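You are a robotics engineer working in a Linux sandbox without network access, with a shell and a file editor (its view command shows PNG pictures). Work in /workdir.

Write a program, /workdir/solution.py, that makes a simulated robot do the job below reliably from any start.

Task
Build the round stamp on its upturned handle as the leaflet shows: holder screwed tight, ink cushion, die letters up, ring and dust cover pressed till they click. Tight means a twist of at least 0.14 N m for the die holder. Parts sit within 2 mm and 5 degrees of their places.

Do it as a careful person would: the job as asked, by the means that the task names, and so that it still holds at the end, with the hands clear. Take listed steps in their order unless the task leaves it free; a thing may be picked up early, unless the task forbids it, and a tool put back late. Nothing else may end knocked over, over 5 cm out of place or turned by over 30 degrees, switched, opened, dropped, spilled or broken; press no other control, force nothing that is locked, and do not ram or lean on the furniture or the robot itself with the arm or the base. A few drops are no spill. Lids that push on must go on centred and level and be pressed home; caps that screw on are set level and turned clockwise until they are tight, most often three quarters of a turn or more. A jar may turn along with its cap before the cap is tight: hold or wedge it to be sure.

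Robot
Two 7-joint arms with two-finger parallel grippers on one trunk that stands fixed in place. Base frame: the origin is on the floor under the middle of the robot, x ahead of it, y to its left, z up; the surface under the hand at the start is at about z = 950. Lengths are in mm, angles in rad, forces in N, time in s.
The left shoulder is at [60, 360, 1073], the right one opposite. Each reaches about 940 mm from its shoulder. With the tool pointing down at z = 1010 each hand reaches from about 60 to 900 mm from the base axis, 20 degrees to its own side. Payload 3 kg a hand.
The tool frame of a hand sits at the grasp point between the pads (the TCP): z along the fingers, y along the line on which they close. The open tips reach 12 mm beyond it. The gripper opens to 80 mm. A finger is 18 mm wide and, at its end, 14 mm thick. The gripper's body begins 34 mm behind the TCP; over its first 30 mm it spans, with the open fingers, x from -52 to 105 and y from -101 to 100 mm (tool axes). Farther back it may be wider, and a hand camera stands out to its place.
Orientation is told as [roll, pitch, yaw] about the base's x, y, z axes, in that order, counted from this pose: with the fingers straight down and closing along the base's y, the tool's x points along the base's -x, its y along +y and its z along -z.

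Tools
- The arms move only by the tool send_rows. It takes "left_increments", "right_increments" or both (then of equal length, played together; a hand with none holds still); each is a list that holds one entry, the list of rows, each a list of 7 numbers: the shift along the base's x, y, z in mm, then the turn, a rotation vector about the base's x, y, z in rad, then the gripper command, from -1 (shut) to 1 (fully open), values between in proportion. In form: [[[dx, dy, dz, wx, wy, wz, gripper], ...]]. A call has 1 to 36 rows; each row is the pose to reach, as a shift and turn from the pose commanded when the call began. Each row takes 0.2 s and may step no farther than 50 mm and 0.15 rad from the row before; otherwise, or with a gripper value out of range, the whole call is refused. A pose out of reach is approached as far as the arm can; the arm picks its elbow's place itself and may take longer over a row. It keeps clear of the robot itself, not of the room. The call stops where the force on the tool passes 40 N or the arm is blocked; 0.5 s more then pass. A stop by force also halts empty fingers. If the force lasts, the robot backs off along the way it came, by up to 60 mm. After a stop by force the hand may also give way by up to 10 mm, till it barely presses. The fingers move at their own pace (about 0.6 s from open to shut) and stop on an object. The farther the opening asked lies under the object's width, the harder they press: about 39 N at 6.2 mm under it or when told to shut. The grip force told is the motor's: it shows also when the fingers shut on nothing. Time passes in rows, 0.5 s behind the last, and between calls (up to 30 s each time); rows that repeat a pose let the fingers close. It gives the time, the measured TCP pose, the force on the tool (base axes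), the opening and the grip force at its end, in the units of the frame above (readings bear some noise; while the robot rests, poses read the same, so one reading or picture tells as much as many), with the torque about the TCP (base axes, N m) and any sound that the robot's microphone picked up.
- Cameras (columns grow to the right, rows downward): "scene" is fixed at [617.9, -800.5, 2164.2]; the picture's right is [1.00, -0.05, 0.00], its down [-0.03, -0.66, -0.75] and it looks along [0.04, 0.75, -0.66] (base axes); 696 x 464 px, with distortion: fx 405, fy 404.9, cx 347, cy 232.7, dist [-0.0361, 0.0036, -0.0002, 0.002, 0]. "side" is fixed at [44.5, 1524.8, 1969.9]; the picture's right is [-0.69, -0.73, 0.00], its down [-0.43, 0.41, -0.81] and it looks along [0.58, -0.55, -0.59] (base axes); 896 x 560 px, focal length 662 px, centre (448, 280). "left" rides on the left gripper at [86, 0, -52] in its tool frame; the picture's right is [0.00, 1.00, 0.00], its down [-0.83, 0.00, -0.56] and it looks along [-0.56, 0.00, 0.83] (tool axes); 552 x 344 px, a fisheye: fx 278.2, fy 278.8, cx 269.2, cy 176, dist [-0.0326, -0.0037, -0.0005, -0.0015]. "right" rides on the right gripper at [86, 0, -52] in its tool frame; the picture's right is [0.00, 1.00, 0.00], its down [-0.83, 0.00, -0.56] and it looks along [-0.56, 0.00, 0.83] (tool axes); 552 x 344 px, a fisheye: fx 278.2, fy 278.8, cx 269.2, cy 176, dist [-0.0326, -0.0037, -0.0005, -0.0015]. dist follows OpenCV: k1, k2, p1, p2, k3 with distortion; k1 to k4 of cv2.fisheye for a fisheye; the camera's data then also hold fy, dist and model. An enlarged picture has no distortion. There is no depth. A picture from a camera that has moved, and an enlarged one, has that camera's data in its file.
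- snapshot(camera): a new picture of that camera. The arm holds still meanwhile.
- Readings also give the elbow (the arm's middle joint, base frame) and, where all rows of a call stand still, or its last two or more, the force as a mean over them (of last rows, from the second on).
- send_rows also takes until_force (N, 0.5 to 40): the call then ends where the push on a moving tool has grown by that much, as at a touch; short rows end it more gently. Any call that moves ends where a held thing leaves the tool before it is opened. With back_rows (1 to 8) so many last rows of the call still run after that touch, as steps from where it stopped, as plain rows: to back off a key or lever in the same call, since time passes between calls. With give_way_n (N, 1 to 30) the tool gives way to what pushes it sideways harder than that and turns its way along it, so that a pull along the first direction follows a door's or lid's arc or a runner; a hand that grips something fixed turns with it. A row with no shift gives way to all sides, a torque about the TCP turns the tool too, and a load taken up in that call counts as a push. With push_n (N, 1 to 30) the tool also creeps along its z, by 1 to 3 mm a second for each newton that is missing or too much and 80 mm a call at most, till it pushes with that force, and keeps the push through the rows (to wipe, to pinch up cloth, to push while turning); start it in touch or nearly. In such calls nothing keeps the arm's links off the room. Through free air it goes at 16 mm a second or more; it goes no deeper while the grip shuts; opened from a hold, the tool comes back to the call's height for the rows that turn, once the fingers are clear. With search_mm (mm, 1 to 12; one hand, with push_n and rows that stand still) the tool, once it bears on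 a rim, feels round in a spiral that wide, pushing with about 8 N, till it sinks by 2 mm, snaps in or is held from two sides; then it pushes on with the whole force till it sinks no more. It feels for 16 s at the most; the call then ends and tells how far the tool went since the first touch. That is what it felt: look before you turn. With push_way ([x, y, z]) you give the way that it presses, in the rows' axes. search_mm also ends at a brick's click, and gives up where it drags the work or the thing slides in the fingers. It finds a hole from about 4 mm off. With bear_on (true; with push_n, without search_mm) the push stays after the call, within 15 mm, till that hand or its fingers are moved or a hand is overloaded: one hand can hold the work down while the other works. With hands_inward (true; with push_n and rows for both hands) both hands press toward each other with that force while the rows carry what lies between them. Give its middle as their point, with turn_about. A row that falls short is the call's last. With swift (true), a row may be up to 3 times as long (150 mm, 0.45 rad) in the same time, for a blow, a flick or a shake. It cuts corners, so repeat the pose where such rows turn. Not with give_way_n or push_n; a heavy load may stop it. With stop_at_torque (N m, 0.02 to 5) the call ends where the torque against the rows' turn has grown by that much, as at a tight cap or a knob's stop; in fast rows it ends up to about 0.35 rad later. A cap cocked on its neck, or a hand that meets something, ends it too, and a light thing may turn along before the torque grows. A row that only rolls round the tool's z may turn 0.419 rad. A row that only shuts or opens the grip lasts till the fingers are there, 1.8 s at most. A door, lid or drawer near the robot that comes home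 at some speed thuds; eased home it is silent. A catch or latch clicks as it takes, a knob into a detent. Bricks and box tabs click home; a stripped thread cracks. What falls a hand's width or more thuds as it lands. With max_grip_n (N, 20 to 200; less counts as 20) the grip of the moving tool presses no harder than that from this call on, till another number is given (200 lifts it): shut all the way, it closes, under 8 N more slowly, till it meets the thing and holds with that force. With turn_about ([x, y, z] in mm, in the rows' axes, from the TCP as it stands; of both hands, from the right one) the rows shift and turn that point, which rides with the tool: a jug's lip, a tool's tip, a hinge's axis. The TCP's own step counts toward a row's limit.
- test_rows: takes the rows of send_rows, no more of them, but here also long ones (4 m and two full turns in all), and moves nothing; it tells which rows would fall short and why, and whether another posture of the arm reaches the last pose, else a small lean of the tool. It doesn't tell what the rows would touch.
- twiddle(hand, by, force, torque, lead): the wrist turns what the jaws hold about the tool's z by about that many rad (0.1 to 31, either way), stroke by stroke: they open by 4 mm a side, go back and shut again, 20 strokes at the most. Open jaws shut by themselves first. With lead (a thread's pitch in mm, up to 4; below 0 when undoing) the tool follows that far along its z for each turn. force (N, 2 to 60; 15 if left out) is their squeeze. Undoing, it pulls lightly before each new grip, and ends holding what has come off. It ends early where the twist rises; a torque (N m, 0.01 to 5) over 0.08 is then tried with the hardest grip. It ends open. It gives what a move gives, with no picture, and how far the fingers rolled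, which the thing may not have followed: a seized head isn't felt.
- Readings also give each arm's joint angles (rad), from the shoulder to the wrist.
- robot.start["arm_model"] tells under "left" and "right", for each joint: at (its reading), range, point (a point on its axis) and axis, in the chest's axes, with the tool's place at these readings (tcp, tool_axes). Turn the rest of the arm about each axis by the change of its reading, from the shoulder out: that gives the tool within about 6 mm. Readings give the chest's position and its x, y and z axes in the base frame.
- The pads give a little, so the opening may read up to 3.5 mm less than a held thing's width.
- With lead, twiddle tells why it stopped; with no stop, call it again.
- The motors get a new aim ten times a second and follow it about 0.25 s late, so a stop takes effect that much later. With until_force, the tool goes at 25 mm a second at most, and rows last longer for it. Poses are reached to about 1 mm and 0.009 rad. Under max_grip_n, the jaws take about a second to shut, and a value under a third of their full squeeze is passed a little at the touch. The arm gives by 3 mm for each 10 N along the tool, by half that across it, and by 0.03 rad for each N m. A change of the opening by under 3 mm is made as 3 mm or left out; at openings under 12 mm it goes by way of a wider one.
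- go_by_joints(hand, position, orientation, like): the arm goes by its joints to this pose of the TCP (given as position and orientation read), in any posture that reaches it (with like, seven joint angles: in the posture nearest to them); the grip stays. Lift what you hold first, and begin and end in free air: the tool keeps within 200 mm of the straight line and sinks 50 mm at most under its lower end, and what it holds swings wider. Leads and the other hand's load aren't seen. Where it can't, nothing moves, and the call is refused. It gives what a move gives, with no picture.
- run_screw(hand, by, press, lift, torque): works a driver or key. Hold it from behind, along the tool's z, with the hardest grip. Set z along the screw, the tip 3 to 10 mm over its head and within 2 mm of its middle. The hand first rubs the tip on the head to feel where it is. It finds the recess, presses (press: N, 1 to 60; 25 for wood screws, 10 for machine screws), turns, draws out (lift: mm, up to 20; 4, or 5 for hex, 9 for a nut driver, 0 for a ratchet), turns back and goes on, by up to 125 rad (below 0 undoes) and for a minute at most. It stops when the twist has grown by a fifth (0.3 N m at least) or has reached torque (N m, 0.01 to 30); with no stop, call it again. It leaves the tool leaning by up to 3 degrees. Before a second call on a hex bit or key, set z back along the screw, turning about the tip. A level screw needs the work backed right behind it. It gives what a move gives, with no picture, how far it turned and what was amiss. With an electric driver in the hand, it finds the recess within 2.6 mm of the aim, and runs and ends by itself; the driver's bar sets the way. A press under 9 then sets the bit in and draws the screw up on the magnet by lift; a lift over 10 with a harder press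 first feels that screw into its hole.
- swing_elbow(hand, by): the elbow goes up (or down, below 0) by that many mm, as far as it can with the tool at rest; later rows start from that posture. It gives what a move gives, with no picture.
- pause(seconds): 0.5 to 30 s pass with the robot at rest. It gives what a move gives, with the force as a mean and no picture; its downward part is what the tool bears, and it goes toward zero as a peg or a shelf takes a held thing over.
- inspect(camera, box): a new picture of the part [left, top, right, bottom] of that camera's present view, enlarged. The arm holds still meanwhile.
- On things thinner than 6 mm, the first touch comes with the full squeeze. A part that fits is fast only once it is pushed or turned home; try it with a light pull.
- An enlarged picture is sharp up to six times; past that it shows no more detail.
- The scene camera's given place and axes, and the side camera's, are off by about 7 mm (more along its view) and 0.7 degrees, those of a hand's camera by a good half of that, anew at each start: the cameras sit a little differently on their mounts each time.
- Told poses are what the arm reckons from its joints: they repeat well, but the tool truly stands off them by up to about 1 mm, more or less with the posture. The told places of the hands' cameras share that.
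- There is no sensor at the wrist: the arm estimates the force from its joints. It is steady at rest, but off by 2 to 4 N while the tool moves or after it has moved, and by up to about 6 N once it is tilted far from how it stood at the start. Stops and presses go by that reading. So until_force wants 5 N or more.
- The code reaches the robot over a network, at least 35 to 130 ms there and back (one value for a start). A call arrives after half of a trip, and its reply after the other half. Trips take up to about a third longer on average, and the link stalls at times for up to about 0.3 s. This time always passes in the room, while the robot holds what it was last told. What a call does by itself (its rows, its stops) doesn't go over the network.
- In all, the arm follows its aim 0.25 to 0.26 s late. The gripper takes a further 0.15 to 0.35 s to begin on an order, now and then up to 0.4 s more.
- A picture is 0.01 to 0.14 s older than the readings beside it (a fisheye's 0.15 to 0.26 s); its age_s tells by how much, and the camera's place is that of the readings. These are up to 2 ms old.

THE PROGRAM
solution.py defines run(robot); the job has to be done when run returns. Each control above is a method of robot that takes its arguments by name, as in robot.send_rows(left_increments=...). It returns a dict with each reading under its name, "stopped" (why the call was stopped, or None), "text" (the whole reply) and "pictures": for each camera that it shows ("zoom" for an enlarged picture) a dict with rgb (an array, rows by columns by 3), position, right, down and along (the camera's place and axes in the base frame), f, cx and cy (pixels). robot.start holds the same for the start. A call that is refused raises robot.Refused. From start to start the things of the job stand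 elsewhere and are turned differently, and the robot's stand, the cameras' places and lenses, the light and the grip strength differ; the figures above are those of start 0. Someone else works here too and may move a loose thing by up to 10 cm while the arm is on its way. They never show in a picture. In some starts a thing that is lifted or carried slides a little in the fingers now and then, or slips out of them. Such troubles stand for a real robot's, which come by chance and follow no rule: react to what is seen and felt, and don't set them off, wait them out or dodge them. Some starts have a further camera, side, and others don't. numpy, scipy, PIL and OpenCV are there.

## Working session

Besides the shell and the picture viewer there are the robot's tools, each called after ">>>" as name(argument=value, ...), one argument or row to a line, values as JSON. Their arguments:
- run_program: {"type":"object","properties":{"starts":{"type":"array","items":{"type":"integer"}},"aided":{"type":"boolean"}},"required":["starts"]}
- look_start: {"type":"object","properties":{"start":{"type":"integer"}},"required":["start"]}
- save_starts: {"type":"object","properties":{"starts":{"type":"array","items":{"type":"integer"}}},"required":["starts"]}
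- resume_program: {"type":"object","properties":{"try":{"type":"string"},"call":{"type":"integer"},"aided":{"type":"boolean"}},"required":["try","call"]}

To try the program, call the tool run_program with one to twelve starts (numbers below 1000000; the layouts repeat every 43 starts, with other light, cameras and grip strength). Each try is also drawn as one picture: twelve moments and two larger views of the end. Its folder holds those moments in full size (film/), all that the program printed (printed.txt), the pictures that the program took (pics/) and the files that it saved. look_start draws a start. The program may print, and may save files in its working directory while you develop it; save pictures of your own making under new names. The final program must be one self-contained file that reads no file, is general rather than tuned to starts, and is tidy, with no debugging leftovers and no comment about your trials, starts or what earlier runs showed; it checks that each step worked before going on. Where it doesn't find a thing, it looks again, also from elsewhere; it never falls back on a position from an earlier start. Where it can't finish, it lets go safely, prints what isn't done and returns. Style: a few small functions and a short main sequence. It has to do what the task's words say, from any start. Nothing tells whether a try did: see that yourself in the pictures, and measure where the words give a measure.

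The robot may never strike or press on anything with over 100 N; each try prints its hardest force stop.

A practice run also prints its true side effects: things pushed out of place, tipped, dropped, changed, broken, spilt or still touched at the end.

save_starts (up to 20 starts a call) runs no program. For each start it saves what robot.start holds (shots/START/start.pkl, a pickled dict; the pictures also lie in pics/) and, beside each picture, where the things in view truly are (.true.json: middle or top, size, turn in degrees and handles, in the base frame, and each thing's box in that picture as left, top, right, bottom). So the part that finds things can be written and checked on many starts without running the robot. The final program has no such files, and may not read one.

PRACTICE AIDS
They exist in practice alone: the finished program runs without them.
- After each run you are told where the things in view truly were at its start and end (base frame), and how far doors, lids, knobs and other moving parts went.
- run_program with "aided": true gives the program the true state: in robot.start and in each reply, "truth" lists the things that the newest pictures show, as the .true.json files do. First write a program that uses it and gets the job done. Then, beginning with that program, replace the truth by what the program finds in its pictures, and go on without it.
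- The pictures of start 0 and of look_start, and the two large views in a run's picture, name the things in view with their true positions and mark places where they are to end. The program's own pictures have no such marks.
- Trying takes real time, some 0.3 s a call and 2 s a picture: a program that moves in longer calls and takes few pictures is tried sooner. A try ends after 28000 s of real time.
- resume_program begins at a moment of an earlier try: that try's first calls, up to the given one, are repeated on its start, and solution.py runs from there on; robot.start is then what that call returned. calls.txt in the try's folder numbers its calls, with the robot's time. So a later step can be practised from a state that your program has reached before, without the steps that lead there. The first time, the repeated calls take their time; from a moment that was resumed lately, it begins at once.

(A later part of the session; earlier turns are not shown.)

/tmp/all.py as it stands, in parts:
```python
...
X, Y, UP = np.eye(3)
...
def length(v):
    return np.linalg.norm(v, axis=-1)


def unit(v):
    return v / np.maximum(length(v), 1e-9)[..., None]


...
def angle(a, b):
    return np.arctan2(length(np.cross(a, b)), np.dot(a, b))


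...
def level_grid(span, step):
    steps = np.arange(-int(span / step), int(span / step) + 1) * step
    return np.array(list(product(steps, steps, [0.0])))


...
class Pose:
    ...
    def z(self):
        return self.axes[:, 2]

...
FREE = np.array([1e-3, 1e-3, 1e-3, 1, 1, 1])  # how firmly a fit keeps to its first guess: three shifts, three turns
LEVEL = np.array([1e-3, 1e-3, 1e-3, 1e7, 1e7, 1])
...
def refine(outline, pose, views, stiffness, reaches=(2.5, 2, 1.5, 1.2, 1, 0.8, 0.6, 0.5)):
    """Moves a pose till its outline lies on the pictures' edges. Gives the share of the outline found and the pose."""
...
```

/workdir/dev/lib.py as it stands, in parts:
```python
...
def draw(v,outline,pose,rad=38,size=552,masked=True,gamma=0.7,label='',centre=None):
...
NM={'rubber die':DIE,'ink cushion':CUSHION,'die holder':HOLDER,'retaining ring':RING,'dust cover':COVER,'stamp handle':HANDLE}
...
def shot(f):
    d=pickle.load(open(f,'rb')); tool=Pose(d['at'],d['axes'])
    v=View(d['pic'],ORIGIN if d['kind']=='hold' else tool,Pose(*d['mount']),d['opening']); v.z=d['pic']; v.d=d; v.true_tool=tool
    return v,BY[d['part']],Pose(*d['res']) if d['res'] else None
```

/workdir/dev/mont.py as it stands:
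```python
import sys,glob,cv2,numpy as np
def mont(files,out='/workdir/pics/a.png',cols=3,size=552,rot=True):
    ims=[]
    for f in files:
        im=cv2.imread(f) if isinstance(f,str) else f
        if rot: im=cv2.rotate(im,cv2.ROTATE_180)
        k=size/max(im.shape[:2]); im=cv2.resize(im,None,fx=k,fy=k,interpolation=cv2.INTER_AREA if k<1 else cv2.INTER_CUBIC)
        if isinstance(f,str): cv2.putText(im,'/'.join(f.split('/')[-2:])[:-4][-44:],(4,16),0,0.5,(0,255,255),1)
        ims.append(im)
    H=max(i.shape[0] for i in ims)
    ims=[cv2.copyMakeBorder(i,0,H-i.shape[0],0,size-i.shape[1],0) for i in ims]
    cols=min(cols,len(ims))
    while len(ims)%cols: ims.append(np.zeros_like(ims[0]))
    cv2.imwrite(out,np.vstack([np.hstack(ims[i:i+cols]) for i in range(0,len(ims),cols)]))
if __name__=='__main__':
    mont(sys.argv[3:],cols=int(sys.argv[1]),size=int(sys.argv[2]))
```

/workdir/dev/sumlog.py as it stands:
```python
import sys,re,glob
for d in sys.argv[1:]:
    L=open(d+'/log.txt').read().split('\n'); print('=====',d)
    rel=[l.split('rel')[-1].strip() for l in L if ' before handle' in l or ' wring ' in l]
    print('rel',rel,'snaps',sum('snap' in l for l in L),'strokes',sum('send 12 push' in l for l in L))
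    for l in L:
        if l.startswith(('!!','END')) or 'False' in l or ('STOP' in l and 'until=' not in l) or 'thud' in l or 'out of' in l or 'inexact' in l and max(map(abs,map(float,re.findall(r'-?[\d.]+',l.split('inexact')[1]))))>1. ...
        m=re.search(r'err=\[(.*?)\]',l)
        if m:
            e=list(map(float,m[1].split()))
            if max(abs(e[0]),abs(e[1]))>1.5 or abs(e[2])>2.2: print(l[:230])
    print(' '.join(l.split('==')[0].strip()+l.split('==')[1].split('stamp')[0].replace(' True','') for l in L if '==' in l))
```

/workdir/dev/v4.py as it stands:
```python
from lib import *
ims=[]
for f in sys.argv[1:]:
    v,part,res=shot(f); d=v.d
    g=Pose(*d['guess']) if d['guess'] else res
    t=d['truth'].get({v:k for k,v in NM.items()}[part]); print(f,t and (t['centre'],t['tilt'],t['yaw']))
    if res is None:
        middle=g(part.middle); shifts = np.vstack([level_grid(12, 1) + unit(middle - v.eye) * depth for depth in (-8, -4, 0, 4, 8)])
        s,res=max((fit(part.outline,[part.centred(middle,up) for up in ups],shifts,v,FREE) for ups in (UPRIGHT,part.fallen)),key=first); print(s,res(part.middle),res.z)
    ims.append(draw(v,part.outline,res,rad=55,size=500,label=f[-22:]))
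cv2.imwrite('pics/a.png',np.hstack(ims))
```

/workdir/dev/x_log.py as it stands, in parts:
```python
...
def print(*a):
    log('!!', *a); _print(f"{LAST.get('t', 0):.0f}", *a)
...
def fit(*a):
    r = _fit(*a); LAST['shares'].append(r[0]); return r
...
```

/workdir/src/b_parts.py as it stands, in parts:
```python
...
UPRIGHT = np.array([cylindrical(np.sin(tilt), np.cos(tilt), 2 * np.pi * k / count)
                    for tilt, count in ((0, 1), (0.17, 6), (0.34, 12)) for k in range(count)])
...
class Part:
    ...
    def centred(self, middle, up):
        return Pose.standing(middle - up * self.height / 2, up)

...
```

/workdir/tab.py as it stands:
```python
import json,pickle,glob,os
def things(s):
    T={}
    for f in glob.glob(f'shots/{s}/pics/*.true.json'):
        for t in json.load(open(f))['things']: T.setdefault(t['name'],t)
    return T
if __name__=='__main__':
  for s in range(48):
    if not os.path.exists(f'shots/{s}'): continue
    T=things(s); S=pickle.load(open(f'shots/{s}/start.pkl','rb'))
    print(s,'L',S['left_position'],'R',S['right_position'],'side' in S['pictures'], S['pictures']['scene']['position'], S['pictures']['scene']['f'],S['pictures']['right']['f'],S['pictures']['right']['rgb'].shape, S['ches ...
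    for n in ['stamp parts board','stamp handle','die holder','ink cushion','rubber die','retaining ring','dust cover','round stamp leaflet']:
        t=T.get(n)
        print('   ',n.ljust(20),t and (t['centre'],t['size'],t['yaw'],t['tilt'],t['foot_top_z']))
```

```bash
cd /workdir && python3 dev/sumlog.py runs/034_start*
```

```text
===== runs/034_start18
rel ['158.0', '157.0'] snaps 2 strokes 6
  81.3 l #19 look handle share [0.79] at=[719.68 118.   950.13] d=[0.59 0.63 1.55] tilt=0.0 err=[1.68 1.   0.13] ttilt=0
 100.5 l   send 14 p [ 398.2  -51.7 1039.4] yaw=-1.71 F [ 0.9  1.4 -0.4] Tz 0.0 w 0.0 STOP row 14 (left hand): the held thing left the tool; the commanded pose is now the measured one 
!! the handle is not in the fingers; looking again
END rss 275 cpu 102
202.9 handle  397.1 die holder  434.2 ink cushion  473.3 rubber die  517.8 retaining ring  564.7 dust cover 
===== runs/034_start19
rel ['112.0', '112.0'] snaps 2 strokes 6
 343.6 l   send 11 p [ 317.  -114.2 1055.8] yaw=-1.84 F [-0.5  1.4  0.2] Tz 0.11 w 0.0 STOP row 9 (left hand): the held thing left the tool; the commanded pose is now the measured one ['heard: thud']
!! the rubber die is not in the fingers; looking again
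END rss 276 cpu 87
101.0 handle  293.0 die holder  328.3 ink cushion  485.4 rubber die  532.4 retaining ring  579.5 dust cover 
===== runs/034_start20
rel ['48.0', '47.0'] snaps 2 strokes 6
END rss 268 cpu 56
102.2 handle  293.1 die holder  330.2 ink cushion  368.3 rubber die  416.5 retaining ring  460.8 dust cover 
===== runs/034_start22
rel ['209.0', '209.0'] snaps 2 strokes 6
!! the handle is not where it was; looking again
!! the dust cover is not where it was; looking again
END rss 281 cpu 119
177.0 handle  367.6 die holder  410.1 ink cushion  451.4 rubber die  495.2 retaining ring  618.7 dust cover 
===== runs/034_start23
rel ['262.0', '263.0', '262.0'] snaps 2 strokes 6
 284.3 l   send 4 p [ 322.8  -64.8 1028.5] yaw=-1.59 F [-0.7  0.8  2.9] Tz 0.03 w 42.9 STOP row 3 (left hand): the force on the tool passed its limit at 40 N (the readings are from after the stop); the commanded pose is n 
 284.3 l wring False handle [323.0, -65.0, 982.0] 107.0 holder [323.0, -65.0, 1017.0] 10.0 rel 263.0
 313.7 l #36 look ink cushion share [0.96] at=[ 574.77 -151.51  969.23] d=[-3.34 -2.61 -1.48] tilt=0.0 err=[-0.23 -1.51 -0.27] ttilt=0
END rss 276 cpu 52
105.2 handle  310.8 die holder  346.9 ink cushion  393.2 rubber die  434.5 retaining ring  477.3 dust cover 
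===== runs/034_start24
rel ['178.0', '177.0'] snaps 2 strokes 6
 118.8 l   send 15 p [ 499.2    3.8 1063.6] yaw=-1.80 F [ 2.  -1.   1.3] Tz -0.02 w 0.0 STOP row 7 (left hand): the held thing left the tool; the commanded pose is now the measured one 
!! the die holder is not in the fingers; looking again
END rss 272 cpu 94
101.2 handle  376.3 die holder  413.1 ink cushion  451.9 rubber die  497.0 retaining ring  546.3 dust cover 
===== runs/034_start25
rel ['50.0', '50.0'] snaps 2 strokes 7
 101.2 l #20 hold handle share [0.49] off=[13.11 -0.    0.38] z=[-0.3  -0.   -0.96] w=28.1 err=[ 2.69  0.3  -0.68] ttilt=7 the handle is not made out in the fingers
!! the fingers did not get a proper hold of the die holder; looking again
 471.5 r   send 13 p [ 438.3    2.6 1059.8] yaw=1.71 F [-0.5 -0.3 -0.6] Tz -0.05 w 0.0 STOP row 10 (right hand): the held thing left the tool; the commanded pose is now the measured one ['heard: thud']
!! the rubber die is not in the fingers; looking again
END rss 280 cpu 121
110.3 handle  419.1 die holder  455.8 ink cushion  587.5 rubber die  632.1 retaining ring  678.3 dust cover 
===== runs/034_start26
rel ['321.0', '321.0', '321.0'] snaps 2 strokes 6
 121.1 l   send 13 p [ 587.    50.3 1048.2] yaw=-1.61 F [-0.4  0.6  1.5] Tz -0.06 w 0.0 STOP row 4 (left hand): the held thing left the tool; the commanded pose is now the measured one 
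!! the die holder is not in the fingers; looking again
 379.7 l   send 4 p [ 404.2  -61.6 1028.8] yaw=-1.07 F [ 0.7 -1.2  2.8] Tz -0.09 w 43.0 STOP row 3 (left hand): the force on the tool passed its limit at 40 N (the readings are from after the stop); the commanded pose is n 
 379.7 l wring False handle [406.0, -63.0, 982.0] -101.0 holder [405.0, -63.0, 1016.0] -140.0 rel 321.0
 426.7 l #54 hold ink cushion share [0.87] off=[ 0.48 -0.01 -0.15] z=[-0.01 -0.   -1.  ] w=36.4 err=[ 0.17 -1.54  0.05] ttilt=0 
 504.0 l   send 18 p [ 609.1  -19.9 1093.4] yaw=-0.56 F [ 1.2 -0.8  0.4] Tz -0.01 w 0.0 STOP row 7 (left hand): the held thing left the tool; the commanded pose is now the measured one 
!! the retaining ring is not in the fingers; looking again
 579.9 r #78 look retaining ring share [0.54 0.86 0.53] at=[598.2  -44.51 966.02] d=[-2.22  0.9   3.34] tilt=180.0 err=[-204.8  -127.51   -6.38] ttilt=17
 583.3 r #79 look retaining ring share [0.59 0.88 0.57] at=[597.75 -44.9  965.65] d=[-0.46 -0.4  -0.37] tilt=180.0 err=[-205.25 -127.9    -6.75] ttilt=17
!! the fingers met something beside the retaining ring; looking again
 665.0 r #96 look retaining ring share [0.56 0.88 0.56] at=[597.88 -44.61 965.08] d=[-2.9   0.8   2.68] tilt=180.0 err=[-205.12 -127.61   -7.32] ttilt=17
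!! the fingers met something beside the retaining ring; looking again
 746.0 r #113 look retaining ring share [0.57 0.86 0.56] at=[597.58 -44.53 965.37] d=[-2.9   0.76  3.04] tilt=180.0 err=[-205.42 -127.53   -7.03] ttilt=17
!! the fingers met something beside the retaining ring; looking again
 829.2 r #130 look retaining ring share [0.57 0.87 0.57] at=[597.83 -44.69 965.39] d=[-2.46  0.76  3.2 ] tilt=180.0 err=[-205.17 -127.69   -7.01] ttilt=17
 832.8 r #131 look retaining ring share [0.59 0.87 0.59] at=[597.76 -44.81 965.31] d=[-0.07 -0.13 -0.08] tilt=180.0 err=[-205.24 -127.81   -7.09] ttilt=17
!! the fingers met something beside the retaining ring; looking again
 910.8 r #148 look retaining ring share [0.57 0.87 0.59] at=[597.74 -44.74 965.28] d=[-2.93  0.68  2.95] tilt=180.0 err=[-205.26 -127.74   -7.12] ttilt=17
!! the right hand did not get there; looking again
!! the dust cover is not where it was; looking again
END rss 281 cpu 309
103.6 handle  409.0 die holder  448.9 ink cushion  487.9 rubber die  1082.3 retaining ring  1201.1 dust cover 
```

```bash
cd /workdir && awk '$1>500 || /^!!/' runs/034_start26/log.txt | cut -c1-215 | head -90; echo; awk '($1>90 && $1<290) || /^!!/' runs/034_start25/log.txt | cut -c1-215 | head -50
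```

```text
!! the die holder is not in the fingers; looking again
 500.6 l grip retaining ring [802.1  85.6 980. ] lean [-0.21 -0.09] yaw=-0.49 w 47.6 F [-0.4 -1.6  0.2] 
 504.0 l   send 18 p [ 609.1  -19.9 1093.4] yaw=-0.56 F [ 1.2 -0.8  0.4] Tz -0.01 w 0.0 STOP row 7 (left hand): the held thing left the tool; the commanded pose is now the measured one 
 504.0 l lower the retaining ring is not in the fingers None
!! the retaining ring is not in the fingers; looking again
 506.2 l   back from [ 609.   -20.2 1093.6]
 549.4 survey holder=[ 404.  -62. 1005.]/2 ring=[601. -44. 948.]/9 cover=[ 809. -108.  954.]/13
 579.9 r #78 look retaining ring share [0.54 0.86 0.53] at=[598.2  -44.51 966.02] d=[-2.22  0.9   3.34] tilt=180.0 err=[-204.8  -127.51   -6.38] ttilt=17
 583.3 r #79 look retaining ring share [0.59 0.88 0.57] at=[597.75 -44.9  965.65] d=[-0.46 -0.4  -0.37] tilt=180.0 err=[-205.25 -127.9    -6.75] ttilt=17
 588.2 r   send 13 until=6 p [598.2 -44.9 974.1] yaw=2.10 F [1.5 1.  1.9] Tz 0.27 w 70.0 STOP row 11  
 589.5 r   send 5 until=7 p [598.2 -45.  974.5] yaw=2.10 F [1.1 1.  1.6] Tz 0.26 w 70.0 STOP row 3 ( 
!! the fingers met something beside the retaining ring; looking again
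 591.5 r   back from [597.7 -44.7 974.7]
 633.9 survey holder=[ 404.  -61. 1004.]/1 ring=[601. -45. 948.]/5 cover=[ 808. -107.  957.]/7
 665.0 r #96 look retaining ring share [0.56 0.88 0.56] at=[597.88 -44.61 965.08] d=[-2.9   0.8   2.68] tilt=180.0 err=[-205.12 -127.61   -7.32] ttilt=17
 670.4 r   send 14 until=6 p [598.1 -44.1 971.3] yaw=1.83 F [0.7 1.1 2.2] Tz 0.12 w 70.0 STOP row 13  
 671.7 r   send 4 until=7 p [598.3 -44.  971.2] yaw=1.83 F [1.  1.4 2.1] Tz 0.14 w 70.0 STOP row 3 ( 
!! the fingers met something beside the retaining ring; looking again
 673.7 r   back from [598.3 -44.  971.2]
 716.4 survey holder=[ 404.  -62. 1005.]/3 ring=[601. -45. 948.]/7 cover=[ 809. -109.  954.]/14
 746.0 r #113 look retaining ring share [0.57 0.86 0.56] at=[597.58 -44.53 965.37] d=[-2.9   0.76  3.04] tilt=180.0 err=[-205.42 -127.53   -7.03] ttilt=17
 751.7 r   send 14 until=6 p [598.  -43.9 971.2] yaw=1.84 F [-0.3  1.1  2.5] Tz 0.18 w 70.0 STOP row 13  
 753.0 r   send 4 until=7 p [598.1 -43.9 971. ] yaw=1.83 F [0.1 1.7 1.6] Tz 0.27 w 70.0 STOP row 3 ( 
!! the fingers met something beside the retaining ring; looking again
 755.0 r   back from [598.1 -43.9 971. ]
 797.4 survey holder=[ 404.  -61. 1004.]/0 ring=[601. -45. 947.]/8 cover=[ 809. -109.  954.]/14
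 829.2 r #130 look retaining ring share [0.57 0.87 0.57] at=[597.83 -44.69 965.39] d=[-2.46  0.76  3.2 ] tilt=180.0 err=[-205.17 -127.69   -7.01] ttilt=17
 832.8 r #131 look retaining ring share [0.59 0.87 0.59] at=[597.76 -44.81 965.31] d=[-0.07 -0.13 -0.08] tilt=180.0 err=[-205.24 -127.81   -7.09] ttilt=17
 838.1 r   send 14 until=6 p [598.1 -44.8 971.2] yaw=1.84 F [0.7 0.5 2.6] Tz 0.24 w 70.0 STOP row 13  
 839.4 r   send 4 until=7 p [598.6 -44.5 971.1] yaw=1.83 F [0.7 0.3 2.4] Tz 0.18 w 70.0 STOP row 4 ( 
!! the fingers met something beside the retaining ring; looking again
 841.4 r   back from [598.6 -44.5 971.1]
 883.9 survey holder=[ 404.  -62. 1005.]/2 ring=[601. -45. 948.]/5 cover=[ 809. -109.  954.]/14
 910.8 r #148 look retaining ring share [0.57 0.87 0.59] at=[597.74 -44.74 965.28] d=[-2.93  0.68  2.95] tilt=180.0 err=[-205.26 -127.74   -7.12] ttilt=17
 916.6 r   send 14 until=6 p [597.7 -44.2 971.2] yaw=1.83 F [1.9 1.5 1.2] Tz 0.35 w 70.0 STOP row 13  
 918.0 r   send 4 until=7 p [597.8 -44.1 971.1] yaw=1.83 F [2.6 2.  4.6] Tz 0.27 w 70.0  
 921.6 r   send 3 p [598.2 -45.1 970.9] yaw=1.83 F [-1.1 -0.4 27.5] Tz 0.29 w 69.3  
 923.6 r   send 5 p [597.6 -45.1 970.9] yaw=1.83 F [-5.3 -1.6 28.4] Tz 0.21 w 52.1  
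 923.6 r grip retaining ring [597.6 -45.1 970.9] lean [ 0.   -0.01] yaw=1.83 w 52.1 F [-5.3 -1.6 28.4] 
!! the right hand did not get there; looking again
 928.0 r #149 hold retaining ring share [0.85] off=[ 1.09  0.07 -8.87] z=[0. 0. 1.] w=52.1 err=[-0.25  0.02  0.67] ttilt=179 
 932.3 r   send 18 until=6 p [418.2 141.1 975. ] yaw=1.77 F [0.  1.3 1.3] Tz 0.27 w 52.1 STOP row 11  
 933.9 r   send 11 until=7 p [418.5 141.5 974.9] yaw=1.77 F [-0.2  1.1  2.2] Tz 0.2 w 52.1 STOP row 5 ( 
 935.9 r   back from [418.1 141.1 974.9]
 979.1 survey holder=[ 404.  -61. 1005.]/2 ring=[420. 139. 947.]/2 cover=[421. 138. 944.]/6
1011.0 l #166 look retaining ring share [0.48 0.86 0.46] at=[417.39 139.39 965.69] d=[-3.25  0.26  3.58] tilt=180.0 err=[-0.61 -0.61  1.29] ttilt=180
1016.5 l   send 14 until=6 p [417.9 139.5 967.5] yaw=0.01 F [-1.2 -2.1  1.5] Tz 0.12 w 70.0  
1022.2 l grip retaining ring [417.4 139.8 967.5] lean [-0.  0.] yaw=0.01 w 52.8 F [-1.1 -1.8  1.4] 
1028.5 l #167 hold retaining ring share [0.85] off=[ -0.51   0.07 -16.72] z=[ 0. -0.  1.] w=52.8 err=[0.7  0.32 0.31] ttilt=90 
1037.7 r   send 14 until=6 p [ 430.9  -19.5 1179.9] yaw=3.14 F [-3.7  2.4  2.2] Tz -0.7 w 65.1  
1043.3 r grip retaining ring [ 430.   -20.5 1179.8] lean [1.57 0.  ] yaw=3.15 w 47.9 F [-5.   2.4  3.2] 
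1045.3 l   back from [ 430.7   -0.  1180.1]
1055.4 r #168 hold retaining ring share [0.9] off=[ 0.03 -0.01  0.38] z=[ 0.01  0.   -1.  ] w=47.9 err=[-0.16 -0.09 -0.28] ttilt=1 
1055.4 r #169 look die holder share [0.88] at=[ 403.84  -60.46 1003.86] d=[ 0.14  0.94 -0.14] tilt=0.0 err=[0.84 0.54 0.11] ttilt=0
1060.3 r   send 12 until=6 p [ 404.4  -60.1 1048.1] yaw=1.54 F [ 0.6  0.9 -0.1] Tz 0.24 w 47.9  
1062.9 r   send 12 until=6 p [ 403.6  -60.2 1036.3] yaw=1.54 F [1.  1.5 1. ] Tz 0.23 w 47.9 STOP row 10  
1064.3 r   send 4 until=7 p [ 403.8  -59.8 1036. ] yaw=1.54 F [0.7 1.  6.9] Tz 0.23 w 47.9  
1064.3 r lower True (67.5, array([-0.07,  0.46, 67.16]))
1067.3 r   back from [ 403.6  -59.9 1035.3]
1069.9 r #170 look retaining ring share [0.89] at=[ 403.37  -60.51 1017.43] d=[-0.4  -0.51  1.37] tilt=0.0 err=[ 0.37  0.49 -0.17] ttilt=0
1075.0 r   send 19 until=6 p [ 403.2  -60.2 1044.5] yaw=1.54 F [0.2 1.4 0.5] Tz 0.2 w 38.1 STOP row 15  
1076.5 r   send 6 until=7 p [ 403.5  -60.  1044.5] yaw=1.54 F [0.  0.9 1.1] Tz 0.21 w 38.1 STOP row 4 ( 
1079.1 r   send 10 push_=30 p [ 403.8  -59.3 1043.1] yaw=1.54 F [-3.8 -3.5 28.8] Tz 0.25 w 38.1  ['heard: snap']
1081.1 r   back from [ 403.7  -59.4 1043.4]
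1082.3 == retaining ring True stamp [403.37 -60.51 949.86]
1085.3 r #171 look dust cover share [0.13] the dust cover is not where it was
!! the dust cover is not where it was; looking again
1087.5 r   back from [ 419.9  139.5 1024.2]
1130.3 survey ring=[ 405.  -62. 1017.]/2 cover=[ 805. -110.  957.]/6
1162.1 r #188 look dust cover share [0.73] at=[ 802.28 -109.22  955.94] d=[-2.04  0.02 -0.8 ] tilt=12.5 err=[0.15 0.33 0.63] ttilt=12
1167.2 r   send 14 until=6 p [ 802.2 -107.4  978.6] yaw=2.63 F [1.5 2.8 1.6] Tz 0.31 w 70.0  
1170.4 r grip dust cover [ 802.1 -107.7  979.5] lean [-0.17 -0.18] yaw=2.62 w 52.8 F [1.5 2.7 0.7] 
1175.9 r #189 hold dust cover share [0.76] off=[-4.5   0.13  2.99] z=[ 0.44 -0.   -0.9 ] w=52.8 err=[ 0.37 -0.17  0.06] ttilt=1 
1175.9 r #190 look retaining ring share [0.82] at=[ 403.52  -60.41 1016.82] d=[-1.04  1.16  0.62] tilt=0.0 err=[0.52 0.59 0.22] ttilt=0
1182.2 r   send 21 until=6 p [ 403.7  -54.2 1044.7] yaw=1.54 F [2.2 3.7 0.7] Tz 0.06 w 52.8 STOP row 19  
1183.5 r   send 4 until=7 p [ 403.9  -54.2 1044.7] yaw=1.54 F [2.3 3.  1.8] Tz -0.07 w 52.8 STOP row 3 ( 
1183.5 r lower True (71.5, array([ 0.05,  0.18, 71.14]))
1185.3 r   back from [ 403.9  -54.2 1044.7]
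1188.5 r #191 look dust cover share [0.76] at=[ 403.52  -60.05 1021.37] d=[-0.05  0.17  0.75] tilt=0.0 err=[-0.48 -0.05  0.27] ttilt=0
1194.0 r   send 18 until=6 p [ 403.8  -60.2 1051.5] yaw=1.54 F [-0.5  2.5  1.1] Tz 0.16 w 37.8 STOP row 17  
1195.3 r   send 5 until=7 p [ 403.8  -60.1 1051.5] yaw=1.54 F [-0.3  2.6  1.5] Tz 0.14 w 37.8 STOP row 4 ( 
1197.9 r   send 10 push_=30 p [ 404.6  -60.  1049.8] yaw=1.54 F [-5.8 -1.3 29. ] Tz 0.21 w 37.8  ['heard: snap']
1199.9 r   back from [ 404.6  -60.  1050.2]
1201.1 == dust cover True stamp [403.52 -60.05 950.62]
END rss 281 cpu 309

  92.0 l grip handle [ 719.8  241.1 1006.9] lean [ 0.26 -0.15] yaw=1.05 w 28.5 F [-0.6  0.3  2.9] 
 101.2 l #20 hold handle share [0.49] off=[13.11 -0.    0.38] z=[-0.3  -0.   -0.96] w=28.1 err=[ 2.69  0.3  -0.68] ttilt=7 the handle is not made out in the fingers
 105.4 l   send 19 until=6 p [ 398.6  -48.4 1008.4] yaw=-1.70 F [-0.6  2.1  2.1] Tz 0.03 w 28.1 STOP row 11  
 106.8 l   send 12 until=7 p [ 398.7  -48.6 1008.4] yaw=-1.70 F [-0.9  1.6  1.5] Tz -0.01 w 28.1 STOP row 4 ( 
 108.9 l   back from [ 398.7  -48.6 1008.4]
 110.3 l #21 look handle share [0.8] at=[393.9  -51.88 950.12] d=[-4.3   0.43 -1.68] tilt=0.0 err=[-0.1   0.12  0.12] ttilt=0
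 110.3 == handle True stamp [393.9  -51.88 950.12]
 114.3 l #22 look die holder share [0.82] at=[721.06  95.29 958.63] d=[-2.38 -1.42  1.96] tilt=0.0 err=[ 0.06 -0.71 -0.12] ttilt=0
 119.5 l   send 13 until=6 p [720.7  94.9 985.2] yaw=-1.04 F [-0.3 -0.2  1.2] Tz -0.02 w 60.1  
 122.8 l grip die holder [720.9  95.1 985.3] lean [ 0. -0.] yaw=-1.05 w 42.5 F [-0.4 -0.3  0.8] 
 127.8 l #23 hold die holder share [0.83] off=[-0.1   0.19  0.14] z=[ 0.  0. -1.] w=42.5 err=[ 0.18  0.05 -0.29] ttilt=0 
 127.8 l #24 look handle share [0.84] at=[394.17 -52.2  950.24] d=[ 0.27 -0.33  0.12] tilt=0.0 err=[ 0.17 -0.2   0.24] ttilt=0
 133.6 l   send 17 until=6 p [ 394.   -52.2 1035.6] yaw=-1.71 F [-1.   0.5  0.9] Tz 0.01 w 42.5 STOP row 16  
 135.0 l   send 4 until=7 p [ 393.9  -52.3 1035.5] yaw=-1.71 F [-2.3  2.   7.2] Tz 0.01 w 42.5  
 135.0 l lower True (59, array([ 0.05, -0.13, 58.83]))
 135.0 l before handle [394.0, -52.0, 982.0] 108.0 holder [394.0, -52.0, 1021.0] 158.0 rel 50.0
 139.4 l   send 18 push_=15 p [ 395.   -52.4 1035.2] yaw=-3.27 F [-2.3  2.7 15.7] Tz -0.05 w 42.5  
 143.6 l   back from [ 394.5  -51.9 1034.1]
 148.7 l #26 look die holder share [0.85] at=[ 394.58  -51.28 1008.43] d=[0.36 1.06 4.19] tilt=0.0 err=[ 0.58 -0.28 -0.32] ttilt=0
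 159.2 l   send 20 until=6 p [ 394.3  -51.3 1033. ] yaw=0.64 F [-0.7  1.   1.7] Tz -0.01 w 50.7 STOP row 18  
 160.8 l   send 6 until=7 p [ 394.3  -51.5 1033. ] yaw=0.65 F [-0.7  0.8  1.3] Tz -0.04 w 50.7 STOP row 5 ( 
 162.7 l grip die holder [ 394.3  -51.5 1033. ] lean [0. 0.] yaw=0.65 w 42.9 F [-1.1  0.9  0.5] 
 164.6 l   send 6 push_=30 p [ 394.7  -52.  1032.8] yaw=0.65 F [-5.5  7.2 29.4] Tz -0.06 w 42.9  
 168.4 l   send 12 push_=30 p [ 395.8  -52.8 1032. ] yaw=-4.05 F [-1.1  2.  30.3] Tz -0.05 w 42.9  
 168.4 l stroke handle [396.0, -53.0, 982.0] 104.0 holder [396.0, -53.0, 1020.0] 160.0 rel 56.0
 179.4 l   send 7 until=6 p [ 394.5  -51.8 1032. ] yaw=0.64 F [-0.5  0.9  0.6] Tz -0.08 w 50.7 STOP row 4 ( 
 181.3 l   send 6 until=7 p [ 396.4  -53.7 1031.9] yaw=0.64 F [-1.3  1.3  1.2] Tz 0.03 w 51.1 STOP row 5 ( 
 185.2 l grip die holder [ 396.3  -53.8 1031.5] lean [-0.01 -0.  ] yaw=0.64 w 60.1 F [-1.3  1.5  0.5] the fingers did not get a proper hold of the die holder
!! the fingers did not get a proper hold of the die holder; looking again
 187.3 l   back from [ 396.3  -53.8 1031.6]
 231.8 survey holder=[ 397.  -51. 1002.]/3 cushion=[692. -25. 966.]/3 die=[ 705. -104.  967.]/8 ring=[641.  65. 956.]/1 cover=[799.  -1. 957.]/2
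 265.2 r #44 look die holder share [0.85] at=[ 396.43  -51.84 1007.82] d=[-0.4  -0.67  3.82] tilt=0.0 err=[ 0.43 -0.84  0.07] ttilt=0
 276.1 r   send 21 until=6 p [ 396.8  -51.4 1032.1] yaw=3.91 F [-0.4  1.   2.5] Tz 0.0 w 49.9 STOP row 19  
 277.6 r   send 5 until=7 p [ 396.6  -51.7 1032.2] yaw=3.91 F [0.1 0.9 3.8] Tz -0.03 w 49.9 STOP row 4 ( 
 279.4 r grip die holder [ 396.7  -51.6 1032.3] lean [ 0.   -0.01] yaw=3.91 w 42.9 F [0.4 0.7 2.9] 
 281.2 r   send 6 push_=30 p [ 397.2  -51.  1032.2] yaw=3.91 F [-4.4 -4.8 28.4] Tz -0.04 w 42.9  
 285.1 r   send 12 push_=30 p [ 397.9  -50.2 1031.1] yaw=-0.79 F [-2.8 -2.1 28.6] Tz 0.1 w 43.3  
 285.1 r stroke handle [398.0, -50.0, 982.0] 105.0 holder [398.0, -50.0, 1019.0] -106.0 rel 149.0
!! the rubber die is not in the fingers; looking again
```

```bash
cd /workdir && python3 dev/v4.py runs/034_start26/078_look_ring.pkl runs/034_start26/096_look_ring.pkl runs/034_start26/148_look_ring.pkl
```

```text
runs/034_start26/078_look_ring.pkl ([803.0, 83.0, 965.0], 17, 66.0)
runs/034_start26/096_look_ring.pkl ([803.0, 83.0, 965.0], 17, 66.0)
runs/034_start26/148_look_ring.pkl ([803.0, 83.0, 965.0], 17, 66.0)
```

View /workdir/pics/a.png

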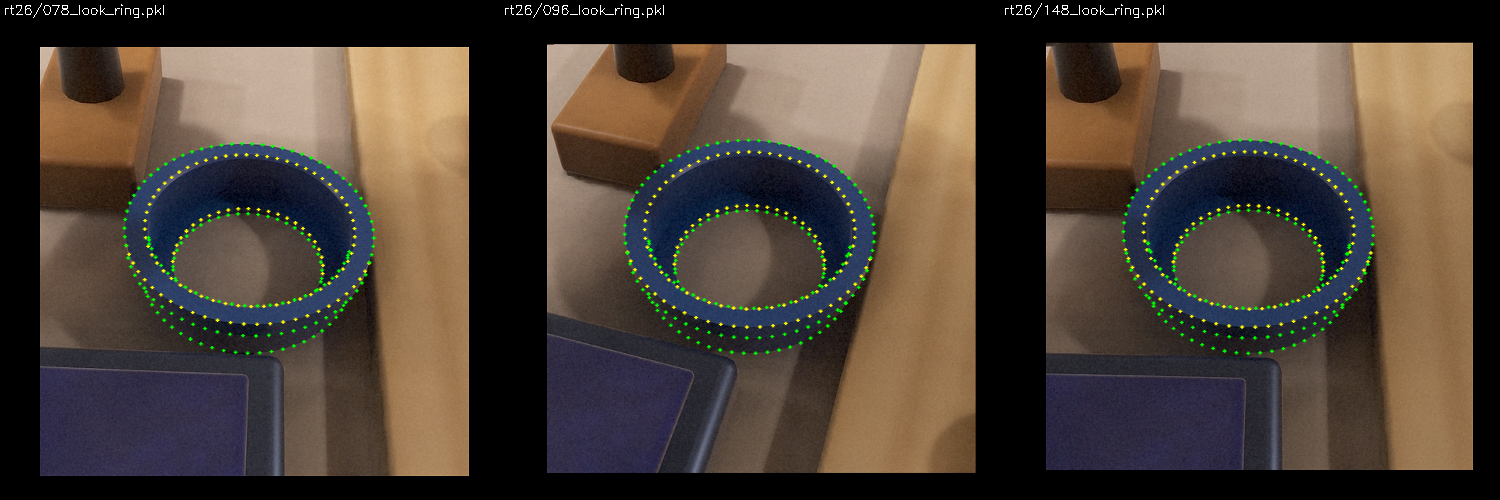

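```bash
cd /workdir && for s in 23 26; do grep -B12 "wring" runs/034_start$s/log.txt | cut -c1-130 | grep -v "^--" | grep "send 4 p\|wring\|push_=30"; echo; done; grep -h "send 4 p" runs/034_start{18,19,20,22,24,25}/log.txt | cut -c1-110;  python3 dev/v4.py runs/034_start25/020_hold_handle.pkl runs/034_start25/019_look_handle.pkl
```

```text
 259.9 l   send 12 push_=30 p [ 323.1  -61.4 1028.5] yaw=-4.18 F [ 1.6 -3.5 28.9] Tz 0.15 w 42.7  
 276.2 l   send 6 push_=30 p [ 322.8  -60.3 1028.3] yaw=0.52 F [-5.4  9.1 29.5] Tz -0.02 w 42.7  
 277.6 l   send 4 p [ 325.   -62.9 1028.6] yaw=0.14 F [ 1.3  0.6 33.6] Tz 0.11 w 42.7  
 278.9 l   send 4 p [ 324.6  -63.4 1028.5] yaw=-0.25 F [ 1.  -5.  33.2] Tz 0.22 w 42.7  
 280.3 l   send 4 p [ 324.7  -63.3 1028.3] yaw=-0.64 F [ 0.3  0.2 35.9] Tz 0.21 w 42.8  
 281.6 l   send 4 p [ 324.3  -64.8 1028. ] yaw=-1.03 F [ 0.  -2.1 34.3] Tz 0.34 w 42.8  
 283.1 l   send 4 p [ 322.6  -65.7 1028.1] yaw=-1.42 F [-2.1 -5.8 37.3] Tz 0.27 w 42.9  
 284.3 l   send 4 p [ 322.8  -64.8 1028.5] yaw=-1.59 F [-0.7  0.8  2.9] Tz 0.03 w 42.9 STOP row 3 (left hand): the force on the to
 284.3 l wring False handle [323.0, -65.0, 982.0] 107.0 holder [323.0, -65.0, 1017.0] 10.0 rel 263.0
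 296.2 l   send 6 push_=30 p [ 323.4  -65.4 1028.5] yaw=0.52 F [-4.8  8.9 29.8] Tz 0.01 w 43.2  
 297.6 l   send 4 p [ 324.3  -67.3 1028.5] yaw=0.14 F [-3.   3.3 31.6] Tz 0.28 w 43.2  
 299.0 l   send 4 p [ 325.1  -67.6 1028.5] yaw=-0.25 F [-2.9  5.1 37. ] Tz 0.2 w 43.2  
 300.3 l   send 4 p [ 324.8  -68.2 1028.3] yaw=-0.65 F [ 1.1 -1.  34.9] Tz 0.24 w 43.3  
 301.7 l   send 4 p [ 325.3  -68.4 1028.2] yaw=-1.03 F [-0.1  0.1 35.5] Tz 0.1 w 43.3  
 301.7 l wring True handle [325.0, -68.0, 982.0] 18.0 holder [325.0, -68.0, 1016.0] -80.0 rel 262.0

 352.5 l   send 6 push_=30 p [ 402.7  -55.6 1028.7] yaw=0.65 F [-6.1  4.6 29.8] Tz 0.11 w 42.7  
 356.4 l   send 12 push_=30 p [ 403.5  -59.4 1029. ] yaw=-4.05 F [-1.5 -6.7 30.7] Tz 0.0 w 42.7  
 372.7 l   send 6 push_=30 p [ 402.5  -57.3 1029. ] yaw=0.65 F [-5.5  6.1 29.4] Tz 0.15 w 42.7  
 374.1 l   send 4 p [ 404.6  -59.9 1029. ] yaw=0.26 F [ 0.8 -2.9 34. ] Tz 0.15 w 42.7  
 375.5 l   send 4 p [ 404.4  -60.4 1028.9] yaw=-0.12 F [ 0.4 -2.7 36.5] Tz 0.2 w 42.7  
 376.9 l   send 4 p [ 404.5  -61.5 1028.8] yaw=-0.52 F [-0.6 -4.3 34.9] Tz 0.16 w 42.7  
 378.5 l   send 4 p [ 403.8  -61.6 1028.6] yaw=-0.91 F [-0.9 -7.1 32.9] Tz 0.09 w 42.7  
 379.7 l   send 4 p [ 404.2  -61.6 1028.8] yaw=-1.07 F [ 0.7 -1.2  2.8] Tz -0.09 w 43.0 STOP row 3 (left hand): the force on the t
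 379.7 l wring False handle [406.0, -63.0, 982.0] -101.0 holder [405.0, -63.0, 1016.0] -140.0 rel 321.0
 393.0 l   send 6 push_=30 p [ 405.1  -63.  1029.2] yaw=0.65 F [-4.9  7.1 30.8] Tz -0.05 w 42.7  
 394.4 l   send 4 p [ 405.1  -65.4 1029.2] yaw=0.27 F [-4.3  1.3 33.3] Tz 0.1 w 42.7  
 395.8 l   send 4 p [ 405.2  -64.8 1029.3] yaw=-0.12 F [-2.1 -0.4 35.8] Tz 0.23 w 42.7  
 397.4 l   send 4 p [ 405.4  -64.5 1029.3] yaw=-0.51 F [-4.2 -0.6 35.3] Tz 0.19 w 42.7  
 398.9 l   send 4 p [ 405.9  -65.7 1029.1] yaw=-0.90 F [-2.7 -0.5 34.8] Tz 0.3 w 42.7  
 398.9 l wring True handle [404.0, -63.0, 982.0] 177.0 holder [404.0, -63.0, 1016.0] 138.0 rel 321.0

 382.4 r   send 4 p [ 405.6   88.6 1028.4] yaw=3.70 F [ 2.7  0.6 33.9] Tz 0.21 w 42.9  
 383.9 r   send 4 p [ 406.3   87.8 1028.6] yaw=3.31 F [ 3.3  1.9 35.2] Tz -0.06 w 42.9  
 385.3 r   send 4 p [ 407.1   85.8 1028.4] yaw=2.92 F [ 5.9 -2.7 37.3] Tz 0.03 w 42.9  
 386.8 r   send 4 p [ 406.2   86.  1028.4] yaw=2.53 F [ 3.7 -7.3 36.2] Tz 0.33 w 42.9  
 277.3 l   send 4 p [ 318.1  -58.8 1028.8] yaw=0.12 F [-2.9  3.9 31.6] Tz 0.45 w 43.2  
 278.8 l   send 4 p [ 318.2  -59.3 1028.5] yaw=-0.27 F [-1.7 -1.2 34.5] Tz 0.36 w 43.2  
 280.2 l   send 4 p [ 319.1  -60.3 1028.8] yaw=-0.65 F [ 0.8  0.8 33.9] Tz 0.37 w 43.2  
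 281.6 l   send 4 p [ 318.5  -61.2 1028.8] yaw=-1.04 F [-2.1 -2.  36.3] Tz 0.25 w 43.2  
 283.0 l   send 4 p [ 317.2  -62.2 1028.6] yaw=-1.43 F [-1.8 -3.3 36.2] Tz 0.27 w 43.2  
 284.6 l   send 4 p [ 315.9  -62.1 1028.6] yaw=-1.82 F [-5.6 -3.1 36. ] Tz 0.39 w 43.2  
 278.7 l   send 4 p [ 356.7  -61.6 1028.1] yaw=0.19 F [-4.4 -0.6 32.3] Tz 0.04 w 42.9  
 280.1 l   send 4 p [ 357.   -61.8 1028.1] yaw=-0.20 F [-1.8  0.5 33.7] Tz 0.13 w 42.9  
 281.5 l   send 4 p [ 357.8  -62.4 1028.1] yaw=-0.59 F [-2.6  1.4 36.3] Tz 0.07 w 42.9  
 282.9 l   send 4 p [ 358.1  -62.7 1028. ] yaw=-0.97 F [ 0.1 -1.9 34.9] Tz 0.14 w 43.2  
 284.3 l   send 4 p [ 357.2  -63.4 1027.8] yaw=-1.37 F [-1.5 -3.8 37.2] Tz 0.11 w 43.2  
 353.9 l   send 4 p [ 401.1  -58.5 1028.1] yaw=0.26 F [-2.7 -2.5 34.6] Tz 0.39 w 42.7  
 355.3 l   send 4 p [ 401.7  -58.6 1028.1] yaw=-0.13 F [-0.2 -3.1 34.3] Tz 0.23 w 42.7  
 356.6 l   send 4 p [ 401.9  -59.9 1028.2] yaw=-0.52 F [ 1.5 -8.7 36. ] Tz 0.2 w 42.7  
 358.0 l   send 4 p [ 401.1  -61.4 1028.4] yaw=-0.91 F [-0.7 -9.2 35.1] Tz 0.19 w 42.7  
 362.2 l   send 4 p [ 356.2  -63.4 1028.3] yaw=0.19 F [-0.8 -0.1 32.4] Tz 0.22 w 42.8  
 363.6 l   send 4 p [ 356.6  -63.6 1028.3] yaw=-0.20 F [-1.7  0.6 36. ] Tz 0.05 w 42.8  
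 364.9 l   send 4 p [ 357.   -64.5 1028.3] yaw=-0.59 F [-1.9 -2.4 34.8] Tz 0.29 w 42.8  
 366.3 l   send 4 p [ 356.4  -65.2 1028.1] yaw=-0.98 F [ 0.5 -6.9 32.4] Tz 0.18 w 42.8  
 367.6 l   send 4 p [ 355.3  -65.8 1028. ] yaw=-1.37 F [-2.  -6.5 39.4] Tz 0.14 w 42.8  
 404.3 r   send 4 p [ 404.8  -46.1 1028.4] yaw=3.53 F [-3.2 -1.5 35.4] Tz 0.32 w 42.9  
 405.7 r   send 4 p [ 406.2  -45.7 1028.5] yaw=3.14 F [ 4.2  0.6 32.8] Tz 0.14 w 42.9  
 407.2 r   send 4 p [ 406.4  -46.3 1028.3] yaw=2.75 F [ 3.2 -2.3 34. ] Tz 0.2 w 42.9  
 408.6 r   send 4 p [ 406.2  -46.8 1028.3] yaw=2.36 F [ 4.  -4.5 38.4] Tz 0.27 w 42.9  
 410.1 r   send 4 p [ 405.8  -47.3 1028.5] yaw=1.97 F [ 0.2 -3.1 35.7] Tz 0.29 w 42.9  
runs/034_start25/020_hold_handle.pkl ([395.0, -52.0, 1017.0], 7, 110.0)
runs/034_start25/019_look_handle.pkl ([721.0, 244.0, 982.0], 0, -92.0)
```

View /workdir/pics/a.png

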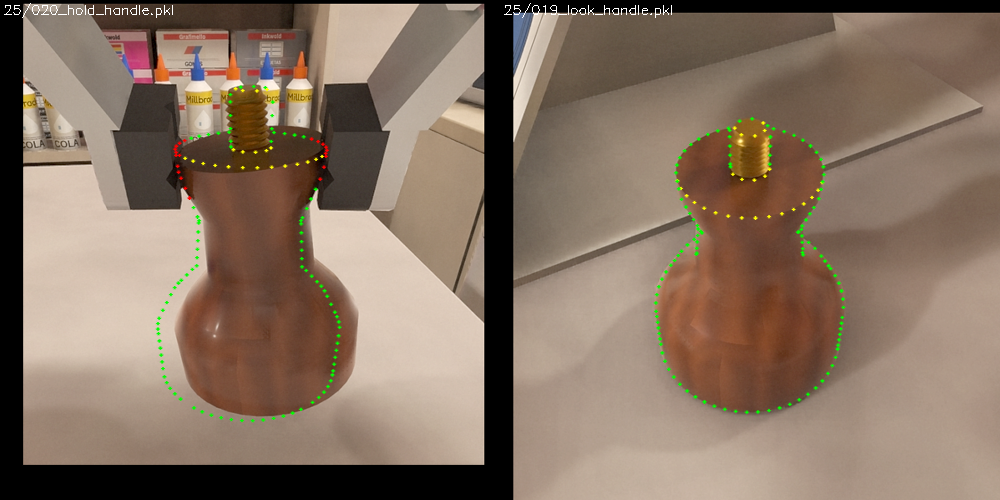

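```bash
cd /workdir && for d in runs/03[1-4]_start*; do awk -v d=$d '/ grip /{g=$0} /left the tool/{print d; print "   " substr(g,1,80); print "   " substr($0,1,110)}' $d/log.txt; done
```

```text
runs/032_start27
     92.6 l grip handle [ 739.1  212.5 1004.3] lean [-0.  0.] yaw=-1.83 w 28.0 F [-
     93.8 l   send 4 p [ 739.3  211.4 1050.6] yaw=-1.83 F [-0.6 -0.8 -0.4] Tz -0.14 w 0.0 STOP row 4 (left hand):
runs/032_start7
    114.7 l grip die holder [687.9 101.4 985. ] lean [ 0. -0.] yaw=-1.83 w 42.6 F [
    116.0 l   send 4 p [ 687.7  101.3 1030.6] yaw=-1.84 F [-0.5  2.4 -0.3] Tz -0.08 w 12.0 STOP row 4 (left hand)
runs/032_start7
    472.1 l grip ink cushion [688.7  21.6 984.9] lean [-0.  0.] yaw=-2.09 w 36.0 F 
    473.3 l   send 4 p [ 688.9   20.8 1030.8] yaw=-2.09 F [-0.7  1.8  0.3] Tz -0.04 w 16.2 STOP row 4 (left hand)
runs/032_start7
    602.5 r grip rubber die [689.1 -58.2 983.5] lean [ 0. -0.] yaw=1.83 w 34.8 F [ 
    605.8 r   send 11 p [ 490.   -18.5 1047.8] yaw=1.63 F [ 1.6 -1.  -1. ] Tz 0.08 w 0.0 STOP row 7 (right hand):
runs/034_start18
     92.3 l grip handle [ 719.5  117.6 1005. ] lean [-0.  0.] yaw=0.78 w 27.8 F [ 1
    100.5 l   send 14 p [ 398.2  -51.7 1039.4] yaw=-1.71 F [ 0.9  1.4 -0.4] Tz 0.0 w 0.0 STOP row 14 (left hand):
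runs/034_start19
    339.7 l grip rubber die [ 587.7 -134.2  984.4] lean [0. 0.] yaw=-1.83 w 34.4 F 
    343.6 l   send 11 p [ 317.  -114.2 1055.8] yaw=-1.84 F [-0.5  1.4  0.2] Tz 0.11 w 0.0 STOP row 9 (left hand):
runs/034_start24
    115.4 l grip die holder [712.5 151.5 983.8] lean [-0.34 -0.04] yaw=-1.83 w 43.0
    118.8 l   send 15 p [ 499.2    3.8 1063.6] yaw=-1.80 F [ 2.  -1.   1.3] Tz -0.02 w 0.0 STOP row 7 (left hand)
runs/034_start25
    467.6 r grip rubber die [ 702.1 -104.5  983.6] lean [-0.  0.] yaw=2.09 w 34.7 F
    471.5 r   send 13 p [ 438.3    2.6 1059.8] yaw=1.71 F [-0.5 -0.3 -0.6] Tz -0.05 w 0.0 STOP row 10 (right hand
runs/034_start26
    118.1 l grip die holder [683.8 129.2 983.4] lean [-0.27  0.  ] yaw=-1.56 w 43.0
    121.1 l   send 13 p [ 587.    50.3 1048.2] yaw=-1.61 F [-0.4  0.6  1.5] Tz -0.06 w 0.0 STOP row 4 (left hand)
runs/034_start26
    500.6 l grip retaining ring [802.1  85.6 980. ] lean [-0.21 -0.09] yaw=-0.49 w 
    504.0 l   send 18 p [ 609.1  -19.9 1093.4] yaw=-0.56 F [ 1.2 -0.8  0.4] Tz -0.01 w 0.0 STOP row 7 (left hand)awk: fatal: cannot open file `runs/032_start12/log.txt' for reading: No such file or directory
awk: fatal: cannot open file `runs/032_start17/log.txt' for reading: No such file or directory
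```

```bash
cd /workdir && cat > dev/t19.py <<'EOF'
from lib import *
ims=[]
for run in sys.argv[1:]:
  fs=sorted(glob.glob(run+'/*_look_holder.pkl'))[-5:]
  for f in fs:
    v,_,res=shot(f); d=v.d
    for name in ('rubber die','ink cushion'):
        t=d['truth'][name]
        if length(np.array(t['centre'][:2])-res.at[:2])<5: break
    else: continue
    part=NM[name]
    middle=np.array(t['centre'])+[1,-1,2]; shifts = np.vstack([level_grid(12, 1) + unit(middle - v.eye) * depth for depth in (-8, -4, 0, 4, 8)])
    fits=[fit(part.outline,[part.centred(middle,up) for up in ups],shifts,v,FREE) for ups in (UPRIGHT,part.fallen)]
    share,pose=max(fits,key=first)
    level = refine(part.outline, part.centred(pose(part.middle), UP * np.sign(pose.z[2])), [v], LEVEL)
    share, pose = max((share - 0.03, pose), level, key=first)
    print(f[-28:],name,t['centre'][2],[round(s,2) for s,_ in fits],round(share,2),pose(part.middle)-t['centre'],round(np.degrees(angle(pose.z,UP))))
    ims.append(draw(v,part.outline,pose,rad=38,size=330,label=f[-22:]))
ims=ims[:8]
cv2.imwrite('pics/a.png',np.vstack([np.hstack(ims[:4]),np.hstack(ims[4:8])]))
EOF
python3 dev/t19.py runs/034_start{18,20,22,24}
```

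```text
_start18/055_look_holder.pkl ink cushion 1021.0 [np.float64(0.77), np.float64(0.77)] 0.76 [-1.27  1.76  4.22] 0
_start18/058_look_holder.pkl ink cushion 1021.0 [np.float64(0.93), np.float64(0.93)] 0.94 [-0.57  0.67 -2.93] 0
_start18/059_look_holder.pkl rubber die 1028.0 [np.float64(0.79), np.float64(0.83)] 0.82 [-0.19  0.56 -1.8 ] 180
_start18/062_look_holder.pkl rubber die 1028.0 [np.float64(0.81), np.float64(0.87)] 0.84 [-0.24 -1.19  4.02] 173
_start20/038_look_holder.pkl ink cushion 1021.0 [np.float64(0.77), np.float64(0.77)] 0.74 [-0.7  -2.42  3.13] 4
_start20/041_look_holder.pkl ink cushion 1021.0 [np.float64(0.93), np.float64(0.93)] 0.93 [-1.2  -0.96 -3.07] 0
_start20/042_look_holder.pkl rubber die 1028.0 [np.float64(0.85), np.float64(0.79)] 0.83 [-0.63  0.89  0.86] 0
_start20/045_look_holder.pkl rubber die 1028.0 [np.float64(0.78), np.float64(0.85)] 0.82 [-1.31  1.13  1.34] 170
_start22/055_look_holder.pkl ink cushion 1021.0 [np.float64(0.77), np.float64(0.77)] 0.78 [-0.85  1.12  3.3 ] 0
_start22/058_look_holder.pkl ink cushion 1021.0 [np.float64(0.96), np.float64(0.96)] 0.96 [-0.6   0.71 -3.12] 0
_start22/059_look_holder.pkl rubber die 1028.0 [np.float64(0.84), np.float64(0.8)] 0.86 [-0.7  -0.84  0.27] 0
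_start22/062_look_holder.pkl rubber die 1028.0 [np.float64(0.86), np.float64(0.83)] 0.86 [-0.63 -0.83  0.34] 0
_start24/055_look_holder.pkl ink cushion 1021.0 [np.float64(0.7), np.float64(0.7)] 0.73 [-0.37 -3.96  0.92] 0
_start24/058_look_holder.pkl ink cushion 1021.0 [np.float64(0.92), np.float64(0.92)] 0.92 [-0.2  -0.92 -3.  ] 0
_start24/059_look_holder.pkl rubber die 1028.0 [np.float64(0.84), np.float64(0.8)] 0.87 [0.55 0.17 1.19] 0
_start24/062_look_holder.pkl rubber die 1028.0 [np.float64(0.8), np.float64(0.9)] 0.9 [ 0.28 -0.1  -3.04] 180
```

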